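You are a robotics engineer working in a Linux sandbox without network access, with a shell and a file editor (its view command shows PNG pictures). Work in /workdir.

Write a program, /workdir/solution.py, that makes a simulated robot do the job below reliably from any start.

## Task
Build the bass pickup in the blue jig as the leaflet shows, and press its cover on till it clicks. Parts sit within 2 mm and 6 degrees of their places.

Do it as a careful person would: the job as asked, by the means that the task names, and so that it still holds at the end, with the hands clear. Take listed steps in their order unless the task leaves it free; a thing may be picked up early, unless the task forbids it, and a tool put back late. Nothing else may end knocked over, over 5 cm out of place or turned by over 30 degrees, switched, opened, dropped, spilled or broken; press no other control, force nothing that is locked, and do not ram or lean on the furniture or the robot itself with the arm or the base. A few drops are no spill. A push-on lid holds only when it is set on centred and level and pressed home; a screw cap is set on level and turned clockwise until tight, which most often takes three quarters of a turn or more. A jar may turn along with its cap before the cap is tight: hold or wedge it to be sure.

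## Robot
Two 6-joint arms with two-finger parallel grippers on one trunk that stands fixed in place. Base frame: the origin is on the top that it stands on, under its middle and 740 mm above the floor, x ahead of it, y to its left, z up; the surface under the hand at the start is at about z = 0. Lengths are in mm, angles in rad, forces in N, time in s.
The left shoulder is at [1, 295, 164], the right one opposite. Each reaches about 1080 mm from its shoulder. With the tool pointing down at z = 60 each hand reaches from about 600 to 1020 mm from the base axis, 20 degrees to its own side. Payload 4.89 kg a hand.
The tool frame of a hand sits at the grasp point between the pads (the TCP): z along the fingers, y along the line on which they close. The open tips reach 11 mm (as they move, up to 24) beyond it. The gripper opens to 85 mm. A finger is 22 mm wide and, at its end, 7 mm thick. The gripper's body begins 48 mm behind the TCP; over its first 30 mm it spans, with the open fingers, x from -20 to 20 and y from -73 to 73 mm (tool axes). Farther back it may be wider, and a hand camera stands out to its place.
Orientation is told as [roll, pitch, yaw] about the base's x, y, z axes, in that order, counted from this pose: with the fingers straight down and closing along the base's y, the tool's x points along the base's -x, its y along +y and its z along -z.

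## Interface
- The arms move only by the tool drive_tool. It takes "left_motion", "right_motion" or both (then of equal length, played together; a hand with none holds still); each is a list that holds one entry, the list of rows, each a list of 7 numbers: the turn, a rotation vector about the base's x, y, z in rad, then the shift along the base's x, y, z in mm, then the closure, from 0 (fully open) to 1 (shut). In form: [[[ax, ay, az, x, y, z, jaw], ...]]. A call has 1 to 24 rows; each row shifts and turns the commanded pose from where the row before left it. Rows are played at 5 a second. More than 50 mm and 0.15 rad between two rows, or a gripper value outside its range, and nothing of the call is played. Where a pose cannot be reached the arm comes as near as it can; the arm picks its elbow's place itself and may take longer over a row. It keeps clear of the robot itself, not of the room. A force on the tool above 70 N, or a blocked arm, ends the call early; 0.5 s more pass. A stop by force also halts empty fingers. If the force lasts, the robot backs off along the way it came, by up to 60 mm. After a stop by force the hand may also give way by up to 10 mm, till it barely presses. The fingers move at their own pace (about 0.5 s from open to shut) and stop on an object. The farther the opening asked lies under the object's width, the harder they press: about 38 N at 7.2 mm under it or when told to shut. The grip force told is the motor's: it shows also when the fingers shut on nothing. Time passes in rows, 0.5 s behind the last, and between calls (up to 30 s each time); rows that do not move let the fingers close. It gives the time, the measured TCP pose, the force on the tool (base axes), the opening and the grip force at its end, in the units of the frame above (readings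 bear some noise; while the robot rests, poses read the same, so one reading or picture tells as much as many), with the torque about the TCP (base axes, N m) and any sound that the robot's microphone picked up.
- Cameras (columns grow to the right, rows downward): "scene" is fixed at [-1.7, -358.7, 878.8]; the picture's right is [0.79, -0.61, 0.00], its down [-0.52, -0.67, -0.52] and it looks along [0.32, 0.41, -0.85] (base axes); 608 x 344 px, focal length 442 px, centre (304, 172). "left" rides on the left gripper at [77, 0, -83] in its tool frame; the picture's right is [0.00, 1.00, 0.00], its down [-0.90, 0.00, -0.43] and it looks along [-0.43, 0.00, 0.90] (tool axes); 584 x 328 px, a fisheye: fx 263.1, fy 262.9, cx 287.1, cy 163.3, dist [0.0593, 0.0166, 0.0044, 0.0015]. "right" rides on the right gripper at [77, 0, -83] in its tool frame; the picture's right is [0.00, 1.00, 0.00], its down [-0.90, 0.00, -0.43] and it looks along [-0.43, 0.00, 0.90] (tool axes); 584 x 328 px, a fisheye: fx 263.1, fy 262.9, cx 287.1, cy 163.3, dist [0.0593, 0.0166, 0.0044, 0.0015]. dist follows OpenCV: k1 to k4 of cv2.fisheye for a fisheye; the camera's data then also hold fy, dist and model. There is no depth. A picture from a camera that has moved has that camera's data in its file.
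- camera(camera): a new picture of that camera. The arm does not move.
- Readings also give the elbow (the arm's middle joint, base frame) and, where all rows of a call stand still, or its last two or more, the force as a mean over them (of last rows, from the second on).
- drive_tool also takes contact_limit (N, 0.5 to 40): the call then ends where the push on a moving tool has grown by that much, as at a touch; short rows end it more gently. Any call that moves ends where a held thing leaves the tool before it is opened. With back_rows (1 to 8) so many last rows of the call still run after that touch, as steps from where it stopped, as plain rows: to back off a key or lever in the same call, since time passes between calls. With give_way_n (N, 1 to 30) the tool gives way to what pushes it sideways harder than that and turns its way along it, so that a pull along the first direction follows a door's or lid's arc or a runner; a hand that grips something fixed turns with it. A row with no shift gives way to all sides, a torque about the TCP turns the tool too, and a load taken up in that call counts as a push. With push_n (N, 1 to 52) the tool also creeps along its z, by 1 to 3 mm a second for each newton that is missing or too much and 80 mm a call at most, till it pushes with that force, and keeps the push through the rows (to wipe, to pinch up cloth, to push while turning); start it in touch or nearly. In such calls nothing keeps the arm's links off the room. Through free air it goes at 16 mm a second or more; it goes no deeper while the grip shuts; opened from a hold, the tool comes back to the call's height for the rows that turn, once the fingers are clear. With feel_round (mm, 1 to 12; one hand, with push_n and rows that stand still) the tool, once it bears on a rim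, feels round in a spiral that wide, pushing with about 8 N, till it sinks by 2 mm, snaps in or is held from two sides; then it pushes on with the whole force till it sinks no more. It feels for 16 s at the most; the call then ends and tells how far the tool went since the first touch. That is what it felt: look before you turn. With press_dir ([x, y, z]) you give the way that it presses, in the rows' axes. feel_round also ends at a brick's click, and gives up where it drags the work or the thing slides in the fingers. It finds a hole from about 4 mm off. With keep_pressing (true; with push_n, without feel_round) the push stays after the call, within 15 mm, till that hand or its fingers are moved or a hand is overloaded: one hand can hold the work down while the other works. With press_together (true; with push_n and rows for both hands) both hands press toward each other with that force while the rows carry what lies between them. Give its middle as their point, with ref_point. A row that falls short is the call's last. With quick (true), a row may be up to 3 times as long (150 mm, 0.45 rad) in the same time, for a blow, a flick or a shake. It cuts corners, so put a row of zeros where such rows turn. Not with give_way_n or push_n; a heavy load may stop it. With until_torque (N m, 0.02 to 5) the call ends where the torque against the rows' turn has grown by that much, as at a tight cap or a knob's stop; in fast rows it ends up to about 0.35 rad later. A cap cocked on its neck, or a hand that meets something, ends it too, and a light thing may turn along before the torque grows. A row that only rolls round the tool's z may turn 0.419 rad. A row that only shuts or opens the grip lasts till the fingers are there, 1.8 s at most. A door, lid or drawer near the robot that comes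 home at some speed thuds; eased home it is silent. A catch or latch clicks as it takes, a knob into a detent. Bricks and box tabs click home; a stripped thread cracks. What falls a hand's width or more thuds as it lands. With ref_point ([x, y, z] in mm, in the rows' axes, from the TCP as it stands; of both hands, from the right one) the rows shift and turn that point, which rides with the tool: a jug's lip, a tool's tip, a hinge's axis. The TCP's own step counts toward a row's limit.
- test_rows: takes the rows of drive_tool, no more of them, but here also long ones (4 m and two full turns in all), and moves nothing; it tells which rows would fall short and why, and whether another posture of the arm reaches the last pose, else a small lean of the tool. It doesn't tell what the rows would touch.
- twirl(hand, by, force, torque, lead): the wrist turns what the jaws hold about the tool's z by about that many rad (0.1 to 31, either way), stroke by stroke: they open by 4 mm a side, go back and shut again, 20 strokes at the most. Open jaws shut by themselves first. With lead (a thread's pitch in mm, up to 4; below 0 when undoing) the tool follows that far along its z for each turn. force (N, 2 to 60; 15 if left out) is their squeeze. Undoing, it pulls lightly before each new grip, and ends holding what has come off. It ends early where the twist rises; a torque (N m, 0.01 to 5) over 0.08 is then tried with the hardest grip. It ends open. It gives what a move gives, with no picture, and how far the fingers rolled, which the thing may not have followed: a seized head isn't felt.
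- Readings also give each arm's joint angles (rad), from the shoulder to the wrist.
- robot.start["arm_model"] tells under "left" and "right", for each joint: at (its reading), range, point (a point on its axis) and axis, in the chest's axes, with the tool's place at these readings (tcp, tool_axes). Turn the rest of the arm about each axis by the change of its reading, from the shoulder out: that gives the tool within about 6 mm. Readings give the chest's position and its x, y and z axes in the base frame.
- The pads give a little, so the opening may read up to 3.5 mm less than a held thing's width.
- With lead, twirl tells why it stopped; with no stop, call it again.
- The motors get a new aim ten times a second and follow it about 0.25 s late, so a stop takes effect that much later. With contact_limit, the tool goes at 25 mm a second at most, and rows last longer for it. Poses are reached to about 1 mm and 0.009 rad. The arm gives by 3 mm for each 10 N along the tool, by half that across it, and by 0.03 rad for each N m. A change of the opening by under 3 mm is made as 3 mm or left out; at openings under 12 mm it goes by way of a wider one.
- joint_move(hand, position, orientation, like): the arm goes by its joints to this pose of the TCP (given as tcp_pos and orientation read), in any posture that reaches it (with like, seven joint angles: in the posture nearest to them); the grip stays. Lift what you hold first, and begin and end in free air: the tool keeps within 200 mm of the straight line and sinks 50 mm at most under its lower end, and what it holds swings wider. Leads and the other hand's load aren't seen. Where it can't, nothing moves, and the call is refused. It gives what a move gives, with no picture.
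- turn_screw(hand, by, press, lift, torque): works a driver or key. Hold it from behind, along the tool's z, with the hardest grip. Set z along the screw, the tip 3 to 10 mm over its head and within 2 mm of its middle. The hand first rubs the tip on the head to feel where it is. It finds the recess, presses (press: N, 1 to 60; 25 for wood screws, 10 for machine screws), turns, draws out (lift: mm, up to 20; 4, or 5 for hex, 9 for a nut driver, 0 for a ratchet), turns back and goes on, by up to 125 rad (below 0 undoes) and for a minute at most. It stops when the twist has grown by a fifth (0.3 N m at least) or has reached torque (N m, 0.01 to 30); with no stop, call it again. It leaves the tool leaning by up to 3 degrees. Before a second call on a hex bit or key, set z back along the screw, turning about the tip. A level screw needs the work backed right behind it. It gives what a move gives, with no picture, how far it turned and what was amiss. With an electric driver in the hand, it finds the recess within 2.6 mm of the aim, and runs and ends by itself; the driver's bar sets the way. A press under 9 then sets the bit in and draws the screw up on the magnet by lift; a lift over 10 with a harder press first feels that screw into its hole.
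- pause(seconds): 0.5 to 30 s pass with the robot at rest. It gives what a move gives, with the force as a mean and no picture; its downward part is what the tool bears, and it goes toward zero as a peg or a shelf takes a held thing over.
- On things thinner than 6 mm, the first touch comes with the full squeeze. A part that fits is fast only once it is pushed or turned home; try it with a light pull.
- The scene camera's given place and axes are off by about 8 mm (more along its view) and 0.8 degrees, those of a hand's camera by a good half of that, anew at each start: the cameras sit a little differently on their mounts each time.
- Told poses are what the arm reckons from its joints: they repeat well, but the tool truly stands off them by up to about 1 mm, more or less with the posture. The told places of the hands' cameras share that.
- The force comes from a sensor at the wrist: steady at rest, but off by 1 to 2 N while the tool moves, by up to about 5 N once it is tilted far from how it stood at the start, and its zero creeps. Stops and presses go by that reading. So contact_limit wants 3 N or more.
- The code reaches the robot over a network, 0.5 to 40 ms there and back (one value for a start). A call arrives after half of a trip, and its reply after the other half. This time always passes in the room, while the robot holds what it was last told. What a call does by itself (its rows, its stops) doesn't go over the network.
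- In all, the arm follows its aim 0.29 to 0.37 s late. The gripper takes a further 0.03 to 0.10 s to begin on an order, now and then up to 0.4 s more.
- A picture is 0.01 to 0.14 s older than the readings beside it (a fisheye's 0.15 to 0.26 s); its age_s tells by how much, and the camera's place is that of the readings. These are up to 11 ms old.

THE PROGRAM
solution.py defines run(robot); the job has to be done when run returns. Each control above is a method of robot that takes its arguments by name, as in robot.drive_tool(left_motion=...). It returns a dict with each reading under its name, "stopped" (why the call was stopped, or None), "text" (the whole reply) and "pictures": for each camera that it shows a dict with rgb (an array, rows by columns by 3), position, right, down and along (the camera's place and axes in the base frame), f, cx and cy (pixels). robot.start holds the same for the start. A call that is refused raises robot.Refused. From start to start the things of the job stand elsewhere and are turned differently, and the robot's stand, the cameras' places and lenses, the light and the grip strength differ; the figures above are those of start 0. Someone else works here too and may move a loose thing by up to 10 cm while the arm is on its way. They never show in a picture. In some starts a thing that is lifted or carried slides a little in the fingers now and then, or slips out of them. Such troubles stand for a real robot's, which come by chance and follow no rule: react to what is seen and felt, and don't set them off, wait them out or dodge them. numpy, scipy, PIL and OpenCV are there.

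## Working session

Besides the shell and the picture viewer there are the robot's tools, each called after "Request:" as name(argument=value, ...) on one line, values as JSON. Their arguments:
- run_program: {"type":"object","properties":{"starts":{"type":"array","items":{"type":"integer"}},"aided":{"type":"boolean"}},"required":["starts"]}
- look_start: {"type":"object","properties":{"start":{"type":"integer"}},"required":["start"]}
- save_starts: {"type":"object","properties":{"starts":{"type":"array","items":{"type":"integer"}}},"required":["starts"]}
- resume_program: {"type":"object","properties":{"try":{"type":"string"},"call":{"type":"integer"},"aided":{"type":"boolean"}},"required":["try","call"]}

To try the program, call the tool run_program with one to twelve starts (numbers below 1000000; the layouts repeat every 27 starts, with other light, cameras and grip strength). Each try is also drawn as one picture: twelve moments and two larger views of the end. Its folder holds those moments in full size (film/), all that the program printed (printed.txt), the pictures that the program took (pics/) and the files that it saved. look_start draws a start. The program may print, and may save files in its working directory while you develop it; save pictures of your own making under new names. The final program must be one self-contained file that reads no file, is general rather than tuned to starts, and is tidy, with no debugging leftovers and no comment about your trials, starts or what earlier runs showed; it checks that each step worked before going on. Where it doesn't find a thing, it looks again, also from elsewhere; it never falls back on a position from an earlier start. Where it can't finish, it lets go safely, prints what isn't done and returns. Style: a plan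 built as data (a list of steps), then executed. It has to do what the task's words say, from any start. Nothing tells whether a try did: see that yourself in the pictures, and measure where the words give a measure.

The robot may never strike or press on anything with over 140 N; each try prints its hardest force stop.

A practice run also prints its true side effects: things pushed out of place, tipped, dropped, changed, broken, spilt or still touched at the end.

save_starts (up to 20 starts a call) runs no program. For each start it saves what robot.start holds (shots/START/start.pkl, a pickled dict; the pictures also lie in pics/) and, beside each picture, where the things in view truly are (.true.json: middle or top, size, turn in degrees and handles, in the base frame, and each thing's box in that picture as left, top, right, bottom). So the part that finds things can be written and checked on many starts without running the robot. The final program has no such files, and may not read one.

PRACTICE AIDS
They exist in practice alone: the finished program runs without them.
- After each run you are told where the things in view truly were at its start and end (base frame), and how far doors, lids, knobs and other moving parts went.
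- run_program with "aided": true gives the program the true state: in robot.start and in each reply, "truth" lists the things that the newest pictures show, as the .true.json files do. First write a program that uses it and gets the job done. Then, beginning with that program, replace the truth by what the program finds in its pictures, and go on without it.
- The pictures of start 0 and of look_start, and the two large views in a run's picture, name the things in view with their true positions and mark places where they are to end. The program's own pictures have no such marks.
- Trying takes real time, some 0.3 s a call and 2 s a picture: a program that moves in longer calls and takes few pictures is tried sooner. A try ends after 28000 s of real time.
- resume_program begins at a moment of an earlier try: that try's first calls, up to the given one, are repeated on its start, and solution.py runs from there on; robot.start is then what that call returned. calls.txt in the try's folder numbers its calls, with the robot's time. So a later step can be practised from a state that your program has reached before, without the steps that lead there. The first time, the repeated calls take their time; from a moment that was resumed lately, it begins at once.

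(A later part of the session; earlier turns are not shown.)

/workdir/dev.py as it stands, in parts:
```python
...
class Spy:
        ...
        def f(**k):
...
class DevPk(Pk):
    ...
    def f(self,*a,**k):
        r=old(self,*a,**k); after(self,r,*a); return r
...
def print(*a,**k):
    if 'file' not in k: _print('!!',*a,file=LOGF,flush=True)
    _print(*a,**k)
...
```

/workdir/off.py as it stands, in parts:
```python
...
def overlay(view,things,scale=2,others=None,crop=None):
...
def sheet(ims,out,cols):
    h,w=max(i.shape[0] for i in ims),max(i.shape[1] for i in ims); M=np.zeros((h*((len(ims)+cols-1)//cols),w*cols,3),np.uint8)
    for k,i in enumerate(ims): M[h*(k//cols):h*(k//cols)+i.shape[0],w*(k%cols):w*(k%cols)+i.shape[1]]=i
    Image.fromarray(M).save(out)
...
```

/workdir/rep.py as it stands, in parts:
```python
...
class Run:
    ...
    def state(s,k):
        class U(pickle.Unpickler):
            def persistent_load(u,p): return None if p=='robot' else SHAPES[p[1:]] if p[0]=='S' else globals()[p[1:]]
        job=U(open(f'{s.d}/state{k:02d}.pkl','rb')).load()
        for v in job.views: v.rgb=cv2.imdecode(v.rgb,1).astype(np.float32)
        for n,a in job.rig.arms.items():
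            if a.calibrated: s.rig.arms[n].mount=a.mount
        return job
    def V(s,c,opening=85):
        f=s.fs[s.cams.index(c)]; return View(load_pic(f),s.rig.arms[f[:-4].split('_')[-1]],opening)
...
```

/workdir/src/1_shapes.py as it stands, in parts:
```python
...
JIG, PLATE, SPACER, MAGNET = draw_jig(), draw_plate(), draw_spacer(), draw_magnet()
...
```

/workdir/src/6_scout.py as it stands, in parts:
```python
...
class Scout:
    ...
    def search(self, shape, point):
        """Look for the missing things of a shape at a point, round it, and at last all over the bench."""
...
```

View /workdir/v/a.png

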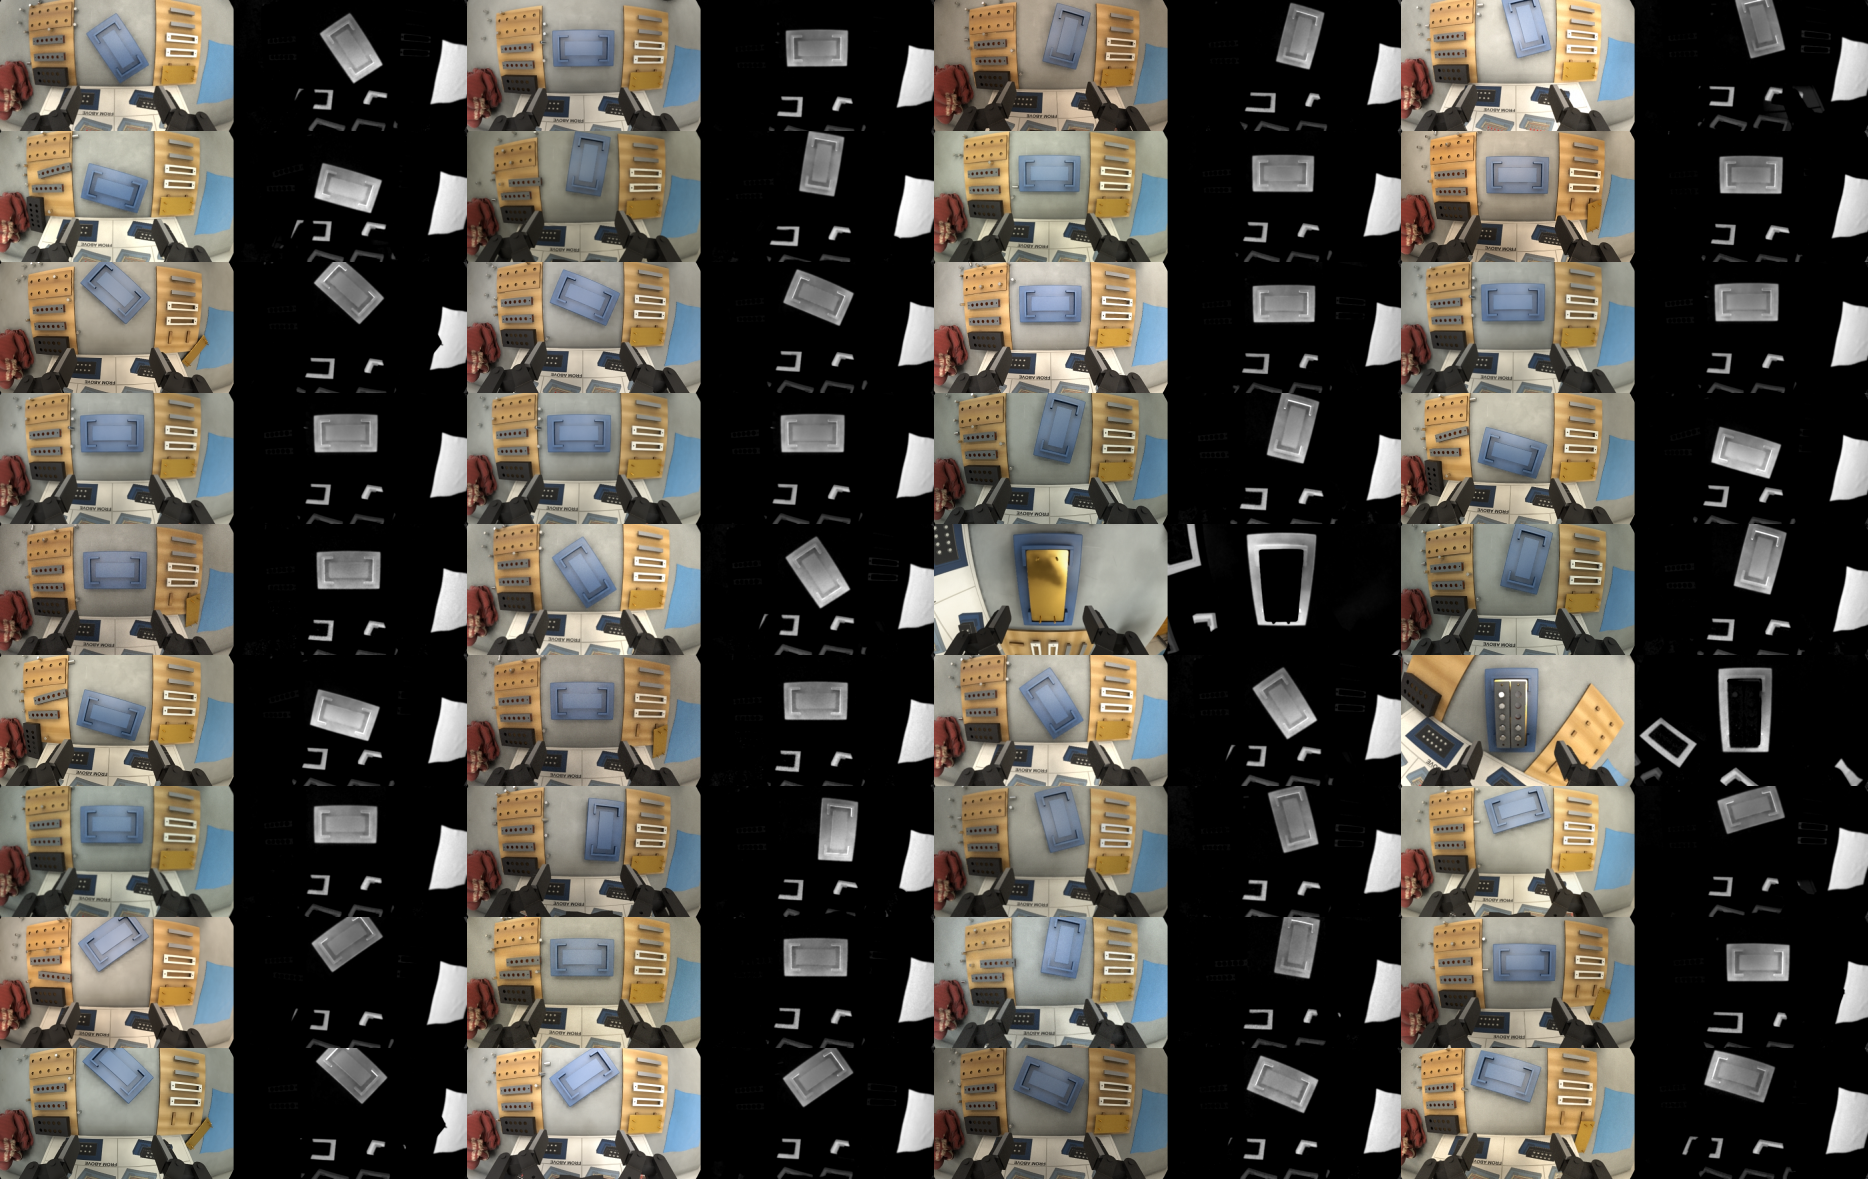

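```bash
cd /workdir && sed -n '/^== 3/,$p' runs/016_start56/log.txt | cut -c1-220 | head -60; echo; sed -n '/^== 4/,$p' runs/016_start64/log.txt | cut -c1-220 | head -34; sed -n '1,/^== 0/p' runs/016_start64/log.txt | grep -v '#' | head -12
```

```text
== 3 far magnet after call 160 t=239.3 cpu=45
   #162 r n7 d [-39.35 202.52 -18.71]  -> [258.2 339.6  88.4] [   5  -12 1567] F [-0.2 -0.8  0.2] w 24.1  
 grasp right at [258.16 339.94  16.23   0.44  -0.71  89.8 ] cost 0.7 [258.37 339.59  43.62   0.44  -0.71  89.8 ] 12.0 24.0 True
 confirm #163 magnet True [257.5  340.46  16.22   0.44  -0.69  90.03] 0.86
   #164 r n1 d [ -0.56   0.62 -19.94]  -> [258.4 339.5  69.2] [   5  -12 1574] F [-0.6 -0.1 -0.3] w 24.1  
   #165 r n5 d [ -0.26   0.32 -18.17] co=5 -> [257.3 340.2  51. ] [   5  -14 1576] F [ 0.3 -0.1  0. ] w 24.1  
   #166 r n6 d [ 0.12  0.04 -7.11] co=4.0 -> [257.8 340.2  44.2] [   5  -14 1576] F [-0.2  0.1  0.6] w 24.1  
   #167 r n1 d [0. 0. 0.]  -> [258.1 340.5  45.6] [   4  -14 1576] F [ 1.  -0.2  3. ] w 4.3  
   #168 r n1 d [0. 0. 0.]  -> [257.3 340.2  43.9] [  12  -12 1574] F [0.3 0.1 1.2] w 24.4  
!! far magnet: the fingers missed the magnet
   #169 r n3 d [ 0.  0. 25.]  -> [257.3 340.2  69.5] [  12  -14 1574] F [0.6 0.1 0.2] w 24.4  
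   #171 r n16 d [23.78  0.34 28.65]  -> [281.2 340.2  96.6] [ -2 251  -2] F [-0.4 -0.6  0.1] w 84.8  
   #174 r n24 d [-41.86  73.1    0.32]  -> [239.7 412.7  97. ] [   2  253 2356] F [ 1.  -0.5 -0.2] w 84.8  
   #177 r n24 d [  31.52 -133.77    0.17]  -> [271.1 278.5  96.7] [   0  248 -897] F [-0.4 -0.3  1. ] w 84.8  
   #178 r n7 d [  6.57 -27.87   0.04]  -> [277.4 250.2  96.5] [    0   253 -1574] F [-0.4  0.6  0.6] w 84.8  
 search magnet [257.5  340.46  16.22] missing 0 [array([304.64, 219.79,   5.63,   0.3 ,   0.23,   2.35])]
 grasp right at [304.64 219.79   5.63   0.3    0.23   2.35] NONE
   #181 r n5 d [-63.77  85.89  -9.53]  -> [213.5 336.1  87.4] [   35    44 -1595] F [0.1 0.  0.1] w 24.4  
 grasp right at [216.49 340.22  15.52  -2.11  -2.52  88.88] cost 0.7 [215.46 339.04  42.87   2.11   2.52 -91.12] 12.0 24.0 True
 confirm #182 magnet True [215.67 339.99  15.54  -2.15  -2.45  89.83] 0.86
   #183 r n1 d [ -0.09   0.97 -19.83]  -> [213.5 337.6  67.3] [   35    43 -1578] F [-0.5  0.4  0.2] w 24.4  
   #184 r n5 d [  0.71   0.81 -17.81] co=5 -> [214.  337.8  49.1] [   35    43 -1578] F [0.2 0.1 0.4] w 24.4  
   #185 r n6 d [ 0.35  0.52 -6.76] co=4.0 -> [215.1 338.8  42.4] [   35    43 -1578] F [-0.1  0.6  0.4] w 24.4  
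   #186 r n1 d [0. 0. 0.]  -> [215.1 338.8  42.3] [   35    44 -1569] F [0.  0.6 0.5] w 11.9  
   #187 r n3 d [0. 0. 8.]  -> [215.3 338.6  50.2] [   35    44 -1569] F [-0.2 -0.6 -0.3] w 11.9  
   #188 r n3 d [ 0.  0. 32.]  -> [215.1 338.6  82.7] [   35    44 -1569] F [ 0.2  0.  -0.9] w 11.9  
   #190 r n9 d [ 108.91 -202.59   15.28]  -> [323.3 136.2  97.6] [    7    -2 -1571] F [-0.4  0.3 -0.2] w 11.9  
   #192 r n3 d [ 9.  9. 18.]  -> [332.7 145.1 116. ] [    7    -2 -1571] F [-0.2 -0.3 -0.2] w 11.9  
 slide? [0.5  0.67] [  0.08   0.14 -26.08  -0.01  -1.31   0.04] taken [  0.08   0.14 -26.08  -0.01  -1.31   0.04]
 sight #193 grip [  0.08   0.14 -26.08  -0.01  -1.31   0.04] ag 0.67 jig [310.59 134.8   -0.03  -0.    -0.   -89.9 ] 0.61 off seat [-9.91  9.39 59.34  0.41 -1.29 -0.12]
   #194 r n12 d [ -8.99 -10.53 -47.39] co=6 -> [323.7 134.2  69. ] [    3    25 -1571] F [0.2 0.4 0.2] w 11.9  
 sight #195 grip [  0.12   0.12 -26.04  -0.02  -1.34   0.1 ] ag 0.79 jig [310.63 134.59  -0.06  -0.01  -0.01 -89.98] 0.72 off seat [ 0.05  0.15 12.55  0.27  0.17  0.04]
   #196 r n2 d [ 0.05 -0.02 -2.24]  -> [323.8 134.1  66.7] [    3    25 -1571] F [ 0.3  0.5 -0.1] w 11.9  
   #197 r n5 d [-0.01  0.11 -1.6 ] co=4.0 -> [323.8 134.   65.5] [    3    25 -1571] F [0.  0.3 0.2] w 11.9  
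   #198 r n13 d [-0.01  0.14 -4.69] co=5 -> [324.  134.3  61.7] [    3    25 -1571] F [-0.5  0.5  3. ] w 11.9  
 insert False (0, 0) err [0.16 0.23 5.33] [0.17 0.11 0.08] lowest 5.5
   #199 r n4 d [0. 0. 8.] co=6 -> [323.9 134.   68.3] [    3    25 -1571] F [ 0.2  0.2 -0.3] w 11.9  
 sight #200 grip [  0.17   0.04 -25.99  -0.01  -1.36   0.13] ag 0.71 jig [310.8  134.22   0.    -0.01  -0.01 -89.94] 0.75 off seat [ 0.16  0.23 11.94  0.27  0.14  0.04]
   #201 r n1 d [ 0.19 -0.19 -1.96]  -> [323.9 133.9  66.1] [   -5    25 -1571] F [-0.4  0.  -0.7] w 11.9  
   #202 r n4 d [ 0.03  0.07 -1.41] co=4.0 -> [323.9 134.1  65. ] [   -5    25 -1571] F [ 0.1  0.2 -0.3] w 11.9  
   #203 r n13 d [ 0.03  0.01 -4.53] co=5 -> [323.8 134.   61.5] [    1    23 -1571] F [-0.5 -0.1  2.5] w 11.9  
 insert False (0, 0) err [ 0.13 -0.21  5.11] [ 0.06 -0.03  0.07] lowest 5.5
   #204 r n4 d [0. 0. 8.] co=6 -> [323.8 133.9  68.2] [    3    24 -1571] F [ 0.7  0.3 -0.3] w 11.9  
 sight #205 grip [  0.12   0.05 -25.98  -0.01  -1.4    0.16] ag 0.76 jig [310.75 134.06   0.08  -0.01  -0.   -89.97] 0.77 off seat [ 0.18  0.26 11.61  0.26  0.08  0.1 ]
   #206 r n2 d [ 0.   -0.96 -1.89]  -> [324.  133.   66.8] [    3    24 -1571] F [ 0.1  0.4 -0.6] w 11.9  
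   #207 r n5 d [-0.02  0.03 -1.61] co=4.0 -> [323.8 132.9  64.2] [    3    24 -1571] F [0.3 0.6 0.1] w 11.9  
   #208 r n12 d [ 0.04  0.06 -4.28] co=5 -> [324.2 133.2  61.7] [    2    23 -1578] F [ 0.6 -0.1  2.9] w 11.9  
 insert False (0.8, 0) err [0.7  0.25 5.25] [ 0.12 -0.08 -0.27] lowest 5.5
   #209 r n4 d [-0.   0.8  8. ] co=6 -> [324.1 133.8  67.9] [    4    23 -1579] F [ 0.  -0.3 -0.5] w 11.9  
 sight #210 grip [  0.22   0.03 -25.81  -0.01  -1.54   0.15] ag 0.75 jig [310.71 134.04   0.11  -0.01   0.01 -89.97] 0.82 off seat [-0.06  0.25 11.81  0.22 -0.14 -0.42]
   #211 r n2 d [-0.08  0.71 -1.97]  -> [323.8 134.8  66.2] [    4    23 -1579] F [-0.6  0.3 -1. ] w 11.9  
   #212 r n4 d [ 0.03 -0.07 -1.47] co=4.0 -> [323.9 134.9  64.9] [   -5    22 -1571] F [-0.2  0.5 -0.5] w 11.9  
   #213 r n13 d [ 0.   -0.1  -4.53] co=5 -> [323.9 134.7  61.6] [    0    30 -1571] F [-0.1  0.5  2.7] w 11.9  
 insert False (-0.8, 0) err [-0.93 -0.02  5.28] [0.   0.16 0.12] lowest 6.0
   #214 r n4 d [ 0.  -0.8  8. ] co=6 -> [323.9 133.7  67.8] [    0    30 -1571] F [ 0.1  0.3 -0.4] w 11.9  
 sight #215 grip [  0.33   0.12 -26.18  -0.01  -1.15   0.1 ] ag 0.74 jig [310.74 134.1    0.09  -0.01   0.01 -89.92] 0.76 off seat [-0.26  0.15 10.97  0.08  0.63 -0.  ]
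   #216 r n1 d [ 0.66  0.24 -1.49]  -> [325.  134.   66.6] [    2    21 -1571] F [-0.2  0.4 -0.5] w 11.9  
   #217 r n4 d [-0.13 -0.   -1.48] co=4.0 -> [324.8 133.9  65.1] [    2    21 -1571] F [ 0.1  0.2 -0.5] w 11.9  
   #218 r n13 d [-0.07  0.03 -4.48] co=5 -> [324.6 134.   61.6] [    2    21 -1571] F [-0.1  0.1  3.1] w 11.9  
 insert False (0, 0.7) err [-0.01  0.73  4.93] [0.11 0.05 0.04] lowest 5.5

== 4 near magnet after call 177 t=245.6 cpu=43
   #179 r n7 d [ 17.59 205.89 -19.06]  -> [256.9 339.6  87. ] [  -2   -3 1565] F [ 0.1  0.  -0.7] w 23.9  
 grasp right at [257.6  340.01  15.04  -0.22  -0.5   89.78] cost 0.7 [257.5  339.77  42.44  -0.22  -0.5   89.78] 12.0 24.0 True
 confirm #180 magnet True [257.63 340.67  14.99  -0.22  -0.44  89.99] 1.0
   #181 r n1 d [  0.68   0.82 -19.92]  -> [258.5 340.8  67.6] [  -2   -3 1565] F [ 0.   0.5 -0.2] w 23.9  
   #182 r n5 d [ -0.12  -0.02 -18.06] co=5 -> [258.4 340.3  48.9] [  -5  -12 1565] F [ 0.1  0.2 -0.1] w 23.9  
   #183 r n6 d [-0.11  0.09 -6.85] co=4.0 -> [258.2 340.2  42.6] [  -5  -12 1574] F [ 0.1  0.4 -0.1] w 23.9  
   #184 r n1 d [0. 0. 0.]  -> [259.1 340.4  44.7] [  -9  -12 1574] F [1.  0.1 3.3] w 4.0  
   #185 r n1 d [0. 0. 0.]  -> [258.1 341.   42.4] [  -9  -12 1574] F [ 0.2  0.6 -0.1] w 23.9  
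!! near magnet: the fingers missed the magnet
   #186 r n3 d [ 0.  0. 25.]  -> [257.9 340.4  67.3] [  -9  -12 1574] F [-0.2  0.2 -0.8] w 23.9  
   #188 r n16 d [23.67  0.01 30.33]  -> [281.5 340.6  97.7] [  0 255  -2] F [ 0.2  0.5 -0.1] w 85.1  
   #191 r n24 d [-42.08  73.48   0.01]  -> [238.8 413.2  97.6] [   5  250 2356] F [ 0.8 -0.3 -0.3] w 85.1  
   #194 r n24 d [  31.62 -134.2     0.03]  -> [270.2 279.2  98.5] [  -2  249 -897] F [-0.3  0.9  0.1] w 85.1  
   #195 r n7 d [  6.59 -27.96   0.01]  -> [276.7 251.   98.2] [    0   248 -1573] F [ 0.1  1.  -0.5] w 85.1  
   #198 r n14 d [124.4   89.09  -0.14]  -> [401.1 339.   97.8] [  0 248  -2] F [-0.1  0.1  0.2] w 85.1  
   #201 r n14 d [-143.98 -143.45   -0.02]  -> [257.1 195.7  97.8] [   -2   253 -1571] F [-0.4  0.9 -0.2] w 85.1  
   #204 r n14 d [-35.72 144.18  -0.02]  -> [221.4 339.6  97.9] [  2 248   2] F [0.3 0.6 0.5] w 85.1  
   test: right hand would fall short: row 3, 4, 5 (row 3: the arm would meet the other arm; short by 16.0 mm and 0.541 rad; no clear posture reaches the last pose from here; it does with the tool turned by [0.
   #208 r n21 d [ 14.82 111.88  10.53]  -> [236.8 451.  109.7] [   2   -2 2358] F [ 0.1  0.  -1. ] w 85.1  
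   #211 r n21 d [ -57.53 -277.06   21.  ]  -> [179.1 174.3 130.6] [  2 253   0] F [ 0.1  0.8 -0.1] w 85.1  
   #214 r n14 d [56.11 74.25 -0.26]  -> [236.3 248.9 130.3] [   2  246 1572] F [ 0.4 -0.1 -0.7] w 85.1  
   #217 r n14 d [183.53 -54.33  -0.17]  -> [419.7 194.7 130. ] [  0 251   2] F [-0.6  0.4  0.1] w 85.1  
   #220 r n19 d [-92.27 158.46  -0.08]  -> [328.1 352.4 130.4] [  -2  250 2358] F [ 0.8 -0.1 -0.9] w 85.1  
   #223 r n19 d [-28.17 -28.22  -0.2 ]  -> [298.7 323.3 130.4] [  2 248   5] F [0.1 0.8 0.1] w 85.1  
   test: right hand would fall short: row 2, 3 (row 2: the arm would meet the other arm; short by 18.0 mm and 0.157 rad; no clear posture reaches the last pose from here)
   test: right hand would fall short: row 2 (row 2: the arm would meet the other arm; short by 26.0 mm and 0.14 rad; no clear posture reaches the last pose from here)
   test: right hand would fall short: row 2, 3, 4 (row 2: the arm would meet the other arm; short by 8.0 mm and 0.087 rad; no clear posture reaches the last pose from here)
   test: right hand would fall short: row 2, 3 (row 2: the arm would meet the other arm; short by 14.0 mm and 0.122 rad; no clear posture reaches the last pose from here)
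   test: right hand would fall short: row 2, 3 (row 2: the arm would meet the other arm; short by 16.0 mm and 0.122 rad; no clear posture reaches the last pose from here)
   #231 r n5 d [-119.89  -19.55   -0.2 ]  -> [178.7 304.  130.8] [  2 251  -5] F [0.  1.1 0.1] w 85.1  
   test: right hand would fall short: row 1 (row 1: the arm would meet the other arm; short by 86.0 mm and 0.0 rad; another posture of the arm reaches the last pose)
   test: right hand would fall short: row 1, 2 (row 1: the arm would meet the other arm; short by 14.0 mm and 0.105 rad; no clear posture reaches the last pose from here)
   test: right hand would fall short: row 1 (row 1: the arm would meet the other arm; short by 138.0 mm and 0.244 rad; no clear posture reaches the last pose from here)
mount [ 0.46 -2.96 -3.68 -0.08  0.03 -0.45]
   jig [250.34 140.17   0.02   0.     0.   126.37]
   cloth [0. 0. 0. 0. 0. 0.]
   cover [417.81 -70.33   7.72  -0.76   0.    89.93]
   baseplate [410.7  339.81  14.46  -0.2   -0.02  89.8 ]
   spacer [341.57 340.2   14.94   0.02  -0.13  89.96]
   spacer [297.7  340.25  15.01   0.02  -0.07  89.92]
   coil [303.33 -70.29   7.78  -0.01  -0.08  89.95]
   coil [353.44 -39.26   7.93  -0.03  -0.02  84.06]
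   magnet [215.36 339.93  14.61   0.25   0.08  89.93]
   magnet [257.6  340.01  15.04  -0.22  -0.5   89.78]
   pole piece [ 271.91 -135.41   17.5     0.      0.      0.  ]
```

```bash
cd /workdir && ls runs/016_start64 | head -50; cat > t36.py <<'E'
from rep import *
ims=[]
for d,cs in (('016_start64',(180,189,192,196)),):
    R=Run(d); job=R.state(4); print(R.cams[-20:])
    M=[t for t in job.rig.loose if t.shape is MAGNET]
    for c in cs:
        v=R.V(c,24 if c==180 else 85); ims.append(overlay(v,M,3,crop=([257,340,18],100)))
d='runs/016_start56'; fs=[x for x in sorted(glob.glob(d+'/pics/*.png'),key=lambda f:int(f.split('/')[-1].split('_')[0])) if '/000_' not in x]
print(len(fs),fs[-14:],os.listdir(d))
sheet(ims,'v/a.png',2)
E
python t36.py
```

```text
calls.txt
film
film.png
log.txt
o073_confirm.jpg
o082_sight.jpg
o084_sight.jpg
o097_seat.jpg
o100_confirm.jpg
o109_sight.jpg
o111_sight.jpg
o124_seat.jpg
o127_confirm.jpg
o136_sight.jpg
o138_sight.jpg
o151_seat.jpg
o154_confirm.jpg
o163_sight.jpg
o165_sight.jpg
o177_seat.jpg
o180_confirm.jpg
pics
printed.txt
solution.py
state00.pkl
state01.pkl
state02.pkl
state03.pkl
state04.pkl
vlog.pkl
[180, 189, 192, 196, 199, 202, 205, 209, 212, 215, 218, 221, 224, 232, 241, 245, 249, 252, 255, 260]
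49 ['runs/016_start56/pics/186_right.png', 'runs/016_start56/pics/189_right.png', 'runs/016_start56/pics/199_right.png', 'runs/016_start56/pics/202_right.png', 'runs/016_start56/pics/207_right.png', 'runs/016_start56/pics/210_right.png', 'runs/016_start56/pics/220_right.png', 'runs/016_start56/pics/222_right.png', 'runs/016_start56/pics/224_right.png', 'runs/016_start56/pics/230_right.png', 'runs/016_start56/pics/235_right.png', 'runs/016_start56/pics/240_right.png', 'runs/016_start56/pics/246_right.png', 'runs/016_start56/pics/251_right.png'] ['o089_sight.jpg', 'o205_sight.jpg', 'log.txt', 'state01.pkl', '.link', 'state03.pkl', 'o215_sight.jpg', 'o133_seat.jpg', 'o145_sight.jpg', 'solution.py', 'o193_sight.jpg', 'o105_seat.jpg', 'o091_sight.jpg', 'o182_confirm.jpg', 'state00.pkl', 'o108_confirm.jpg', 'state02.pkl', 'o117_sight.jpg', 'o080_confirm.jpg', 'o136_confirm.jpg', 'o200_sight.jpg', 'printed.txt', 'o210_sight.jpg', 'o163_confirm.jpg', 'pics', 'o195_sight.jpg', 'o147_sight.jpg', 'o160_seat.jpg', 'o119_sight.jpg']
```

View /workdir/v/a.png

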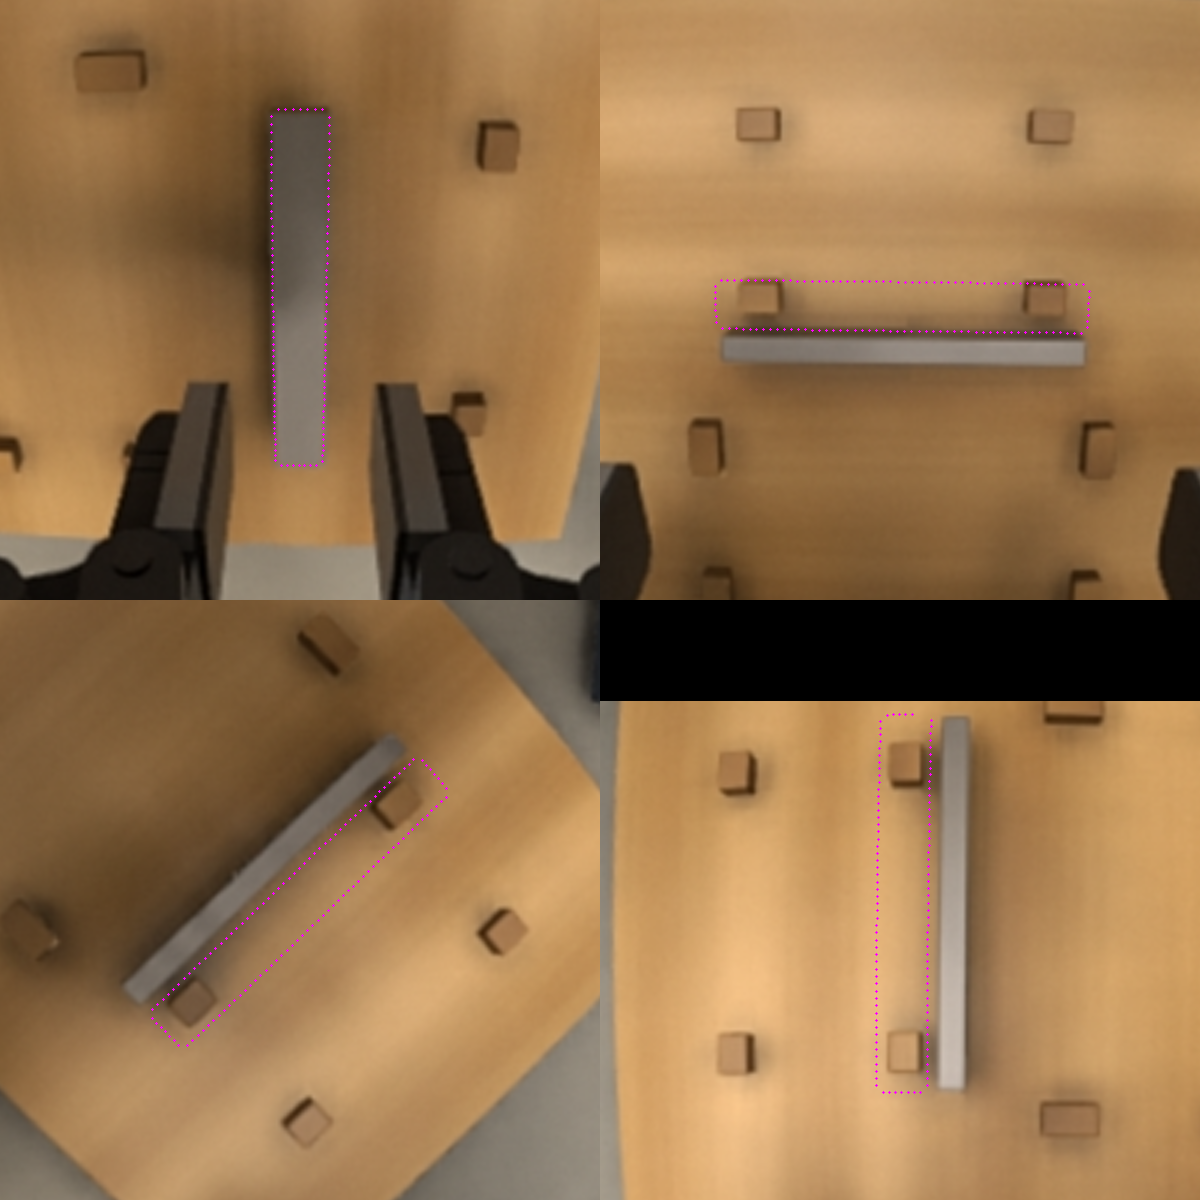

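```bash
cd /workdir && cat > t37.py <<'E'
import glob,re,numpy as np
def nums(s): return [float(x) for x in re.findall(r'-?\d+\.?\d*(?:e-?\d+)?',s)]
for k in (0,1,3,4,5):
  print('step',k)
  for d in sorted(glob.glob('runs/01[246]_start*')):
    T=open(d+'/log.txt').read()
    m=re.search(rf'^== {k} .*?(?=^== |\Z)',T,re.S|re.M)
    if not m: continue
    out=[]; L=m[0].splitlines(); last=None
    for i,l in enumerate(L):
        if l.startswith(' confirm'):
            z=nums(l.split('[')[1])[2]
            cl=[x for x in L[i:i+7] if ' n1 d [0. 0. 0.]' in x]
            if cl:
                j=L.index(cl[0],i); z0=nums(L[j-1].split('->')[1])[2]; r=nums(cl[0].split('->')[1])
                out.append(f'foot {z:.1f} hand {z0:.1f}>{r[2]:.1f} w {r[9]:.1f} |')
        if l.startswith(' sight'): g=nums(l.split('grip')[1]); last=f'gz {g[2]:.1f} ag {g[6]:.2f} jig {g[13]:.2f}'
        if l.startswith(' insert'): out.append(f"{last} {l.split()[1][0]} z {nums(l.split('err')[1])[2]:.1f} F {nums(L[i-1].split('F')[1])[2]} low {l.split()[-1]} |")
        if l.startswith(' tamp'): out.append(l[1:])
    print(' ',d[5:],' '.join(out)[:230])
E
python t37.py
```

```text
step 0
  012_start1 foot 14.9 hand 32.0>32.2 w 58.0 | gz -17.2 ag 0.90 jig 0.77 T z -0.0 F -1.0 low 0.0 |
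  012_start12 foot 14.5 hand 31.6>32.0 w 58.1 | gz -17.4 ag 1.00 jig 0.80 T z -0.6 F 1.6 low 0.0 |
  012_start19 foot 9.7 hand 30.2>30.2 w 58.0 | gz -18.0 ag 1.00 jig 0.60 T z 0.7 F 0.3 low 0.0 |
  012_start7 foot 14.9 hand 32.3>32.4 w 58.1 | gz -17.8 ag 0.99 jig 0.74 T z -0.5 F 0.7 low 0.0 |
  014_start1 foot 14.3 hand 31.7>31.7 w 58.0 |
  014_start12 foot 14.1 hand 31.3>31.7 w 58.1 | gz -17.3 ag 0.99 jig 0.84 T z -1.1 F 0.0 low 0.0 | tamp True [-0.59]
  014_start19 foot 9.3 hand 30.2>30.0 w 58.0 | gz -17.9 ag 0.94 jig 0.59 T z -0.5 F -0.7 low 0.0 | tamp True [-0.44]
  014_start7 foot 14.2 hand 30.9>31.1 w 58.1 | gz -16.8 ag 0.99 jig 0.76 T z -0.7 F 1.4 low 0.0 | tamp True [-0.64]
  016_start56 foot 15.1 hand 32.5>32.7 w 58.1 | gz -17.5 ag 0.99 jig 0.68 T z -0.3 F 3.1 low 0.0 | tamp True [-0.2]
  016_start58 foot 14.8 hand 32.6>32.6 w 58.0 | gz -17.5 ag 1.00 jig 0.75 T z -0.3 F 0.0 low 0.0 | tamp True [0.18]
  016_start64 foot 14.5 hand 32.1>32.3 w 58.0 | gz -17.8 ag 0.93 jig 0.71 T z -0.3 F 2.2 low 0.0 | tamp True [-0.71]
  016_start68 foot 14.3 hand 31.2>31.5 w 57.9 | gz -17.1 ag 0.95 jig 0.80 T z -0.5 F 1.1 low 0.0 | tamp True [-0.26]
  016_start72 foot 7.9 hand 25.3>25.4 w 58.0 | foot -0.1 hand 17.6>21.0 w 56.8 | foot -0.7 hand 16.5>20.4 w 57.2 | foot -0.6 hand 16.6>20.6 w 57.2 |
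  016_start74 foot 7.4 hand 25.0>29.0 w 52.0 | foot 7.2 hand 24.6>28.8 w 50.4 | foot 6.5 hand 24.5>28.5 w 51.7 | foot 6.2 hand 23.9>28.1 w 52.4 | foot 6.0 hand 23.8>27.0 w 52.4 | foot 6.4 hand 23.8>27.2 w 52.4 | foot 6.6 hand 24.1>27.8 w 50.4 |
  016_start75 foot 14.7 hand 32.0>32.2 w 58.0 | gz -17.4 ag 1.00 jig 0.76 T z -0.2 F -0.2 low 0.0 | tamp True [-0.59]
  016_start77 foot 14.7 hand 32.2>32.0 w 58.1 | gz -17.0 ag 0.98 jig 0.76 T z -0.7 F 0.9 low 0.0 | tamp True [-0.43]
  016_start78 foot 7.7 hand 28.1>28.3 w 58.1 | gz -18.0 ag 0.98 jig 0.90 T z -0.6 F 2.6 low 0.0 | tamp True [-0.81]
step 1
  012_start12 foot 14.0 hand 39.2>39.4 w 24.1 | gz -25.6 ag 0.89 jig 0.88 T z -0.4 F 2.1 low 0.0 |
  012_start7 foot 14.6 hand 40.2>40.4 w 24.1 | gz -25.5 ag 0.92 jig 0.92 T z 0.3 F 4.4 low 0.0 |
  014_start12 foot 14.1 hand 40.2>40.4 w 24.1 | gz -26.1 ag 0.86 jig 0.89 T z -0.3 F 0.0 low 0.0 | tamp True [0.27]
  014_start19 foot 14.6 hand 39.8>39.9 w 24.0 | gz -24.9 ag 0.93 jig 0.83 T z -0.0 F 3.2 low 0.5 | tamp True [0.71]
  014_start7 foot 14.8 hand 40.1>40.2 w 24.1 | gz -25.6 ag 0.91 jig 0.90 T z -0.1 F 3.3 low 0.0 | tamp True [0.16]
  016_start56 foot 15.6 hand 41.7>41.8 w 24.1 | gz -26.1 ag 0.88 jig 0.89 T z 0.4 F 5.1 low 0.0 | tamp True [0.77]
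  016_start58 foot 15.0 hand 40.8>40.8 w 23.9 | gz -25.7 ag 0.94 jig 0.95 T z 0.3 F -0.7 low 0.0 | tamp True [0.56]
  016_start64 foot 14.9 hand 41.0>41.0 w 23.9 | gz -26.2 ag 0.91 jig 0.95 T z 0.1 F 0.4 low 0.0 | tamp True [0.05]
  016_start68 foot 14.9 hand 40.2>40.3 w 24.0 | gz -25.2 ag 0.91 jig 0.90 T z 0.5 F 1.1 low 0.0 | tamp True [0.17]
  016_start74 foot 14.9 hand 40.4>40.4 w 23.9 | gz -25.5 ag 0.93 jig 0.84 T z 0.4 F 4.3 low 0.0 | tamp True [1.16]
  016_start75 foot 14.7 hand 41.0>40.9 w 24.1 | gz -26.1 ag 0.98 jig 0.97 T z 0.2 F 0.9 low 0.0 | tamp True [0.26]
  016_start77 foot 14.5 hand 40.6>40.6 w 24.2 | gz -25.8 ag 0.95 jig 0.95 T z 0.3 F 4.6 low 0.0 | tamp True [0.78]
  016_start78 foot 14.8 hand 39.7>40.4 w 24.1 | gz -25.1 ag 0.94 jig 0.95 T z 0.1 F 4.5 low 0.0 | tamp True [0.37]
step 3
  012_start12 foot 13.7 hand 41.2>41.3 w 11.9 | gz -26.4 ag 0.93 jig 0.93 T z 5.8 F -1.0 low 5.5 | foot 14.0 hand 41.8>41.8 w 11.9 | gz -26.9 ag 0.94 jig 0.90 F z 9.0 F 8.9 low 5.0 | gz -26.5 ag 0.89 jig 0.91 F z 9.5 F 8.3 low 5.5 | gz -25.5 ag
  012_start7 foot 14.1 hand 42.1>42.1 w 11.9 | gz -28.4 ag 0.89 jig 0.91 T z 3.8 F -0.2 low 3.5 |
  014_start12 foot 14.4 hand 42.0>42.0 w 11.9 | gz -27.8 ag 0.96 jig 0.88 T z 3.3 F -1.2 low 3.5 | tamp True [-0.52]
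  014_start19 foot 14.3 hand 41.9>41.9 w 12.0 | gz -27.3 ag 0.86 jig 0.87 T z 4.1 F 0.0 low 4.0 | tamp True [0.3]
  014_start7 foot 14.2 hand 42.0>42.1 w 11.9 | gz -27.6 ag 0.75 jig 0.89 T z 3.6 F 0.3 low 4.0 | tamp True [-0.3]
  016_start56 foot 16.2 hand 44.2>45.6 w 4.3 | foot 15.5 hand 42.4>42.3 w 11.9 | gz -26.0 ag 0.79 jig 0.72 F z 5.3 F 3.0 low 5.5 | gz -26.0 ag 0.71 jig 0.75 F z 5.1 F 2.5 low 5.5 | gz -26.0 ag 0.76 jig 0.77 F z 5.2 F 2.9 low 5.5 | gz -25.8 ag 0
  016_start58 foot 14.4 hand 41.5>41.5 w 12.0 | gz -27.0 ag 0.86 jig 0.90 T z 3.6 F -0.8 low 4.5 | tamp True [0.01]
  016_start64 foot 14.6 hand 41.6>41.7 w 12.0 | gz -27.2 ag 0.85 jig 0.91 T z 3.5 F 0.1 low 4.0 | tamp True [-0.3]
  016_start68 foot 14.5 hand 41.9>41.9 w 12.0 | gz -27.3 ag 0.75 jig 0.90 T z 3.9 F 0.1 low 4.0 | tamp True [-0.43]
  016_start74 foot 14.1 hand 41.4>41.4 w 12.1 | gz -27.4 ag 0.85 jig 0.92 T z 3.8 F 0.1 low 4.0 | tamp True [0.24]
  016_start75 foot 14.1 hand 41.6>41.8 w 11.9 | gz -27.7 ag 0.89 jig 0.88 T z 2.9 F 1.0 low 3.5 | tamp True [-0.5]
  016_start77 foot 14.4 hand 41.5>41.9 w 12.1 | gz -27.3 ag 0.85 jig 0.93 T z 4.5 F -0.1 low 4.0 | tamp True [0.17]
  016_start78 foot 14.3 hand 41.9>42.0 w 11.9 | gz -27.7 ag 0.72 jig 0.87 T z 2.8 F 1.9 low 3.5 | tamp True [-0.34]
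step 4
  012_start7 foot 13.9 hand 40.8>40.9 w 11.9 | gz -27.2 ag 0.89 jig 0.84 T z 5.9 F 1.0 low 4.5 |
  014_start12 foot 14.1 hand 41.5>41.6 w 11.9 | gz -27.5 ag 0.96 jig 0.86 T z 3.3 F -1.3 low 4.0 | tamp True [-0.27]
  014_start19 foot 14.0 hand 41.7>41.7 w 12.0 | gz -27.5 ag 0.84 jig 0.81 T z 3.9 F 0.2 low 4.0 | tamp True [0.13]
  014_start7 foot 14.1 hand 41.4>41.4 w 11.9 | gz -27.5 ag 0.86 jig 0.84 T z 3.9 F 0.0 low 4.0 | tamp True [-0.3]
  016_start58 foot 14.6 hand 42.2>42.2 w 12.0 | gz -27.6 ag 0.91 jig 0.85 T z 3.4 F -1.2 low 4.0 | tamp True [-0.06]
  016_start64 foot 15.0 hand 42.6>44.7 w 4.0 |
  016_start68 foot 14.7 hand 41.8>41.9 w 12.0 | gz -27.1 ag 0.83 jig 0.88 T z 3.8 F 0.3 low 4.5 | tamp True [0.18]
  016_start74 foot 14.2 hand 41.8>42.0 w 12.1 | gz -27.6 ag 0.85 jig 0.88 T z 4.3 F 0.3 low 4.0 | tamp True [0.45]
  016_start75 foot 14.4 hand 42.2>42.4 w 11.9 | gz -27.8 ag 0.90 jig 0.84 T z 3.5 F -0.6 low 3.5 | tamp True [-0.39]
  016_start77 foot 14.4 hand 41.9>41.9 w 12.1 | gz -27.3 ag 0.88 jig 0.85 T z 3.9 F -0.1 low 4.0 | tamp True [-0.04]
  016_start78 foot 14.3 hand 41.4>41.5 w 11.9 | gz -27.1 ag 0.88 jig 0.86 T z 4.3 F -0.8 low 4.5 | tamp True [-0.29]
step 5
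  014_start12 foot 7.5 hand 38.9>39.0 w 24.1 | gz -31.4 ag 0.88 jig 0.80 T z -0.0 F -0.7 low 0.0 | tamp True [0.32]
  014_start19 foot 7.8 hand 39.4>39.4 w 24.0 | gz -31.4 ag 0.82 jig 0.86 T z 0.8 F 2.3 low 0.0 | tamp True [1.04]
  014_start7 foot 8.0 hand 39.8>39.7 w 24.1 | gz -31.7 ag 0.93 jig 0.80 T z 0.7 F 3.0 low 0.0 | tamp True [0.63]
  016_start58 foot 8.0 hand 40.3>40.5 w 23.9 | gz -32.1 ag 0.90 jig 0.83 T z 1.1 F -0.8 low 0.0 | tamp True [0.88]
  016_start68 foot 7.8 hand 39.9>40.0 w 24.0 | gz -31.8 ag 0.82 jig 0.75 T z 0.8 F 1.5 low 0.0 | tamp True [0.54]
  016_start74 foot 7.6 hand 38.8>39.0 w 23.9 | gz -31.2 ag 0.87 jig 0.82 T z 0.6 F 1.1 low 0.0 | tamp True [1.31]
  016_start75 foot 7.8 hand 39.1>39.2 w 24.1 | gz -31.1 ag 0.92 jig 0.85 T z 1.3 F 2.7 low 0.0 | tamp True [0.59]
  016_start77 foot 7.5 hand 39.3>39.3 w 24.2 | gz -31.3 ag 0.79 jig 0.86 T z 0.9 F 0.6 low 0.0 | tamp True [1.09]
  016_start78 foot 7.4 hand 38.8>38.8 w 24.1 | gz -31.1 ag 0.81 jig 0.84 T z 0.4 F 2.5 low 0.0 | tamp True [0.55]
```

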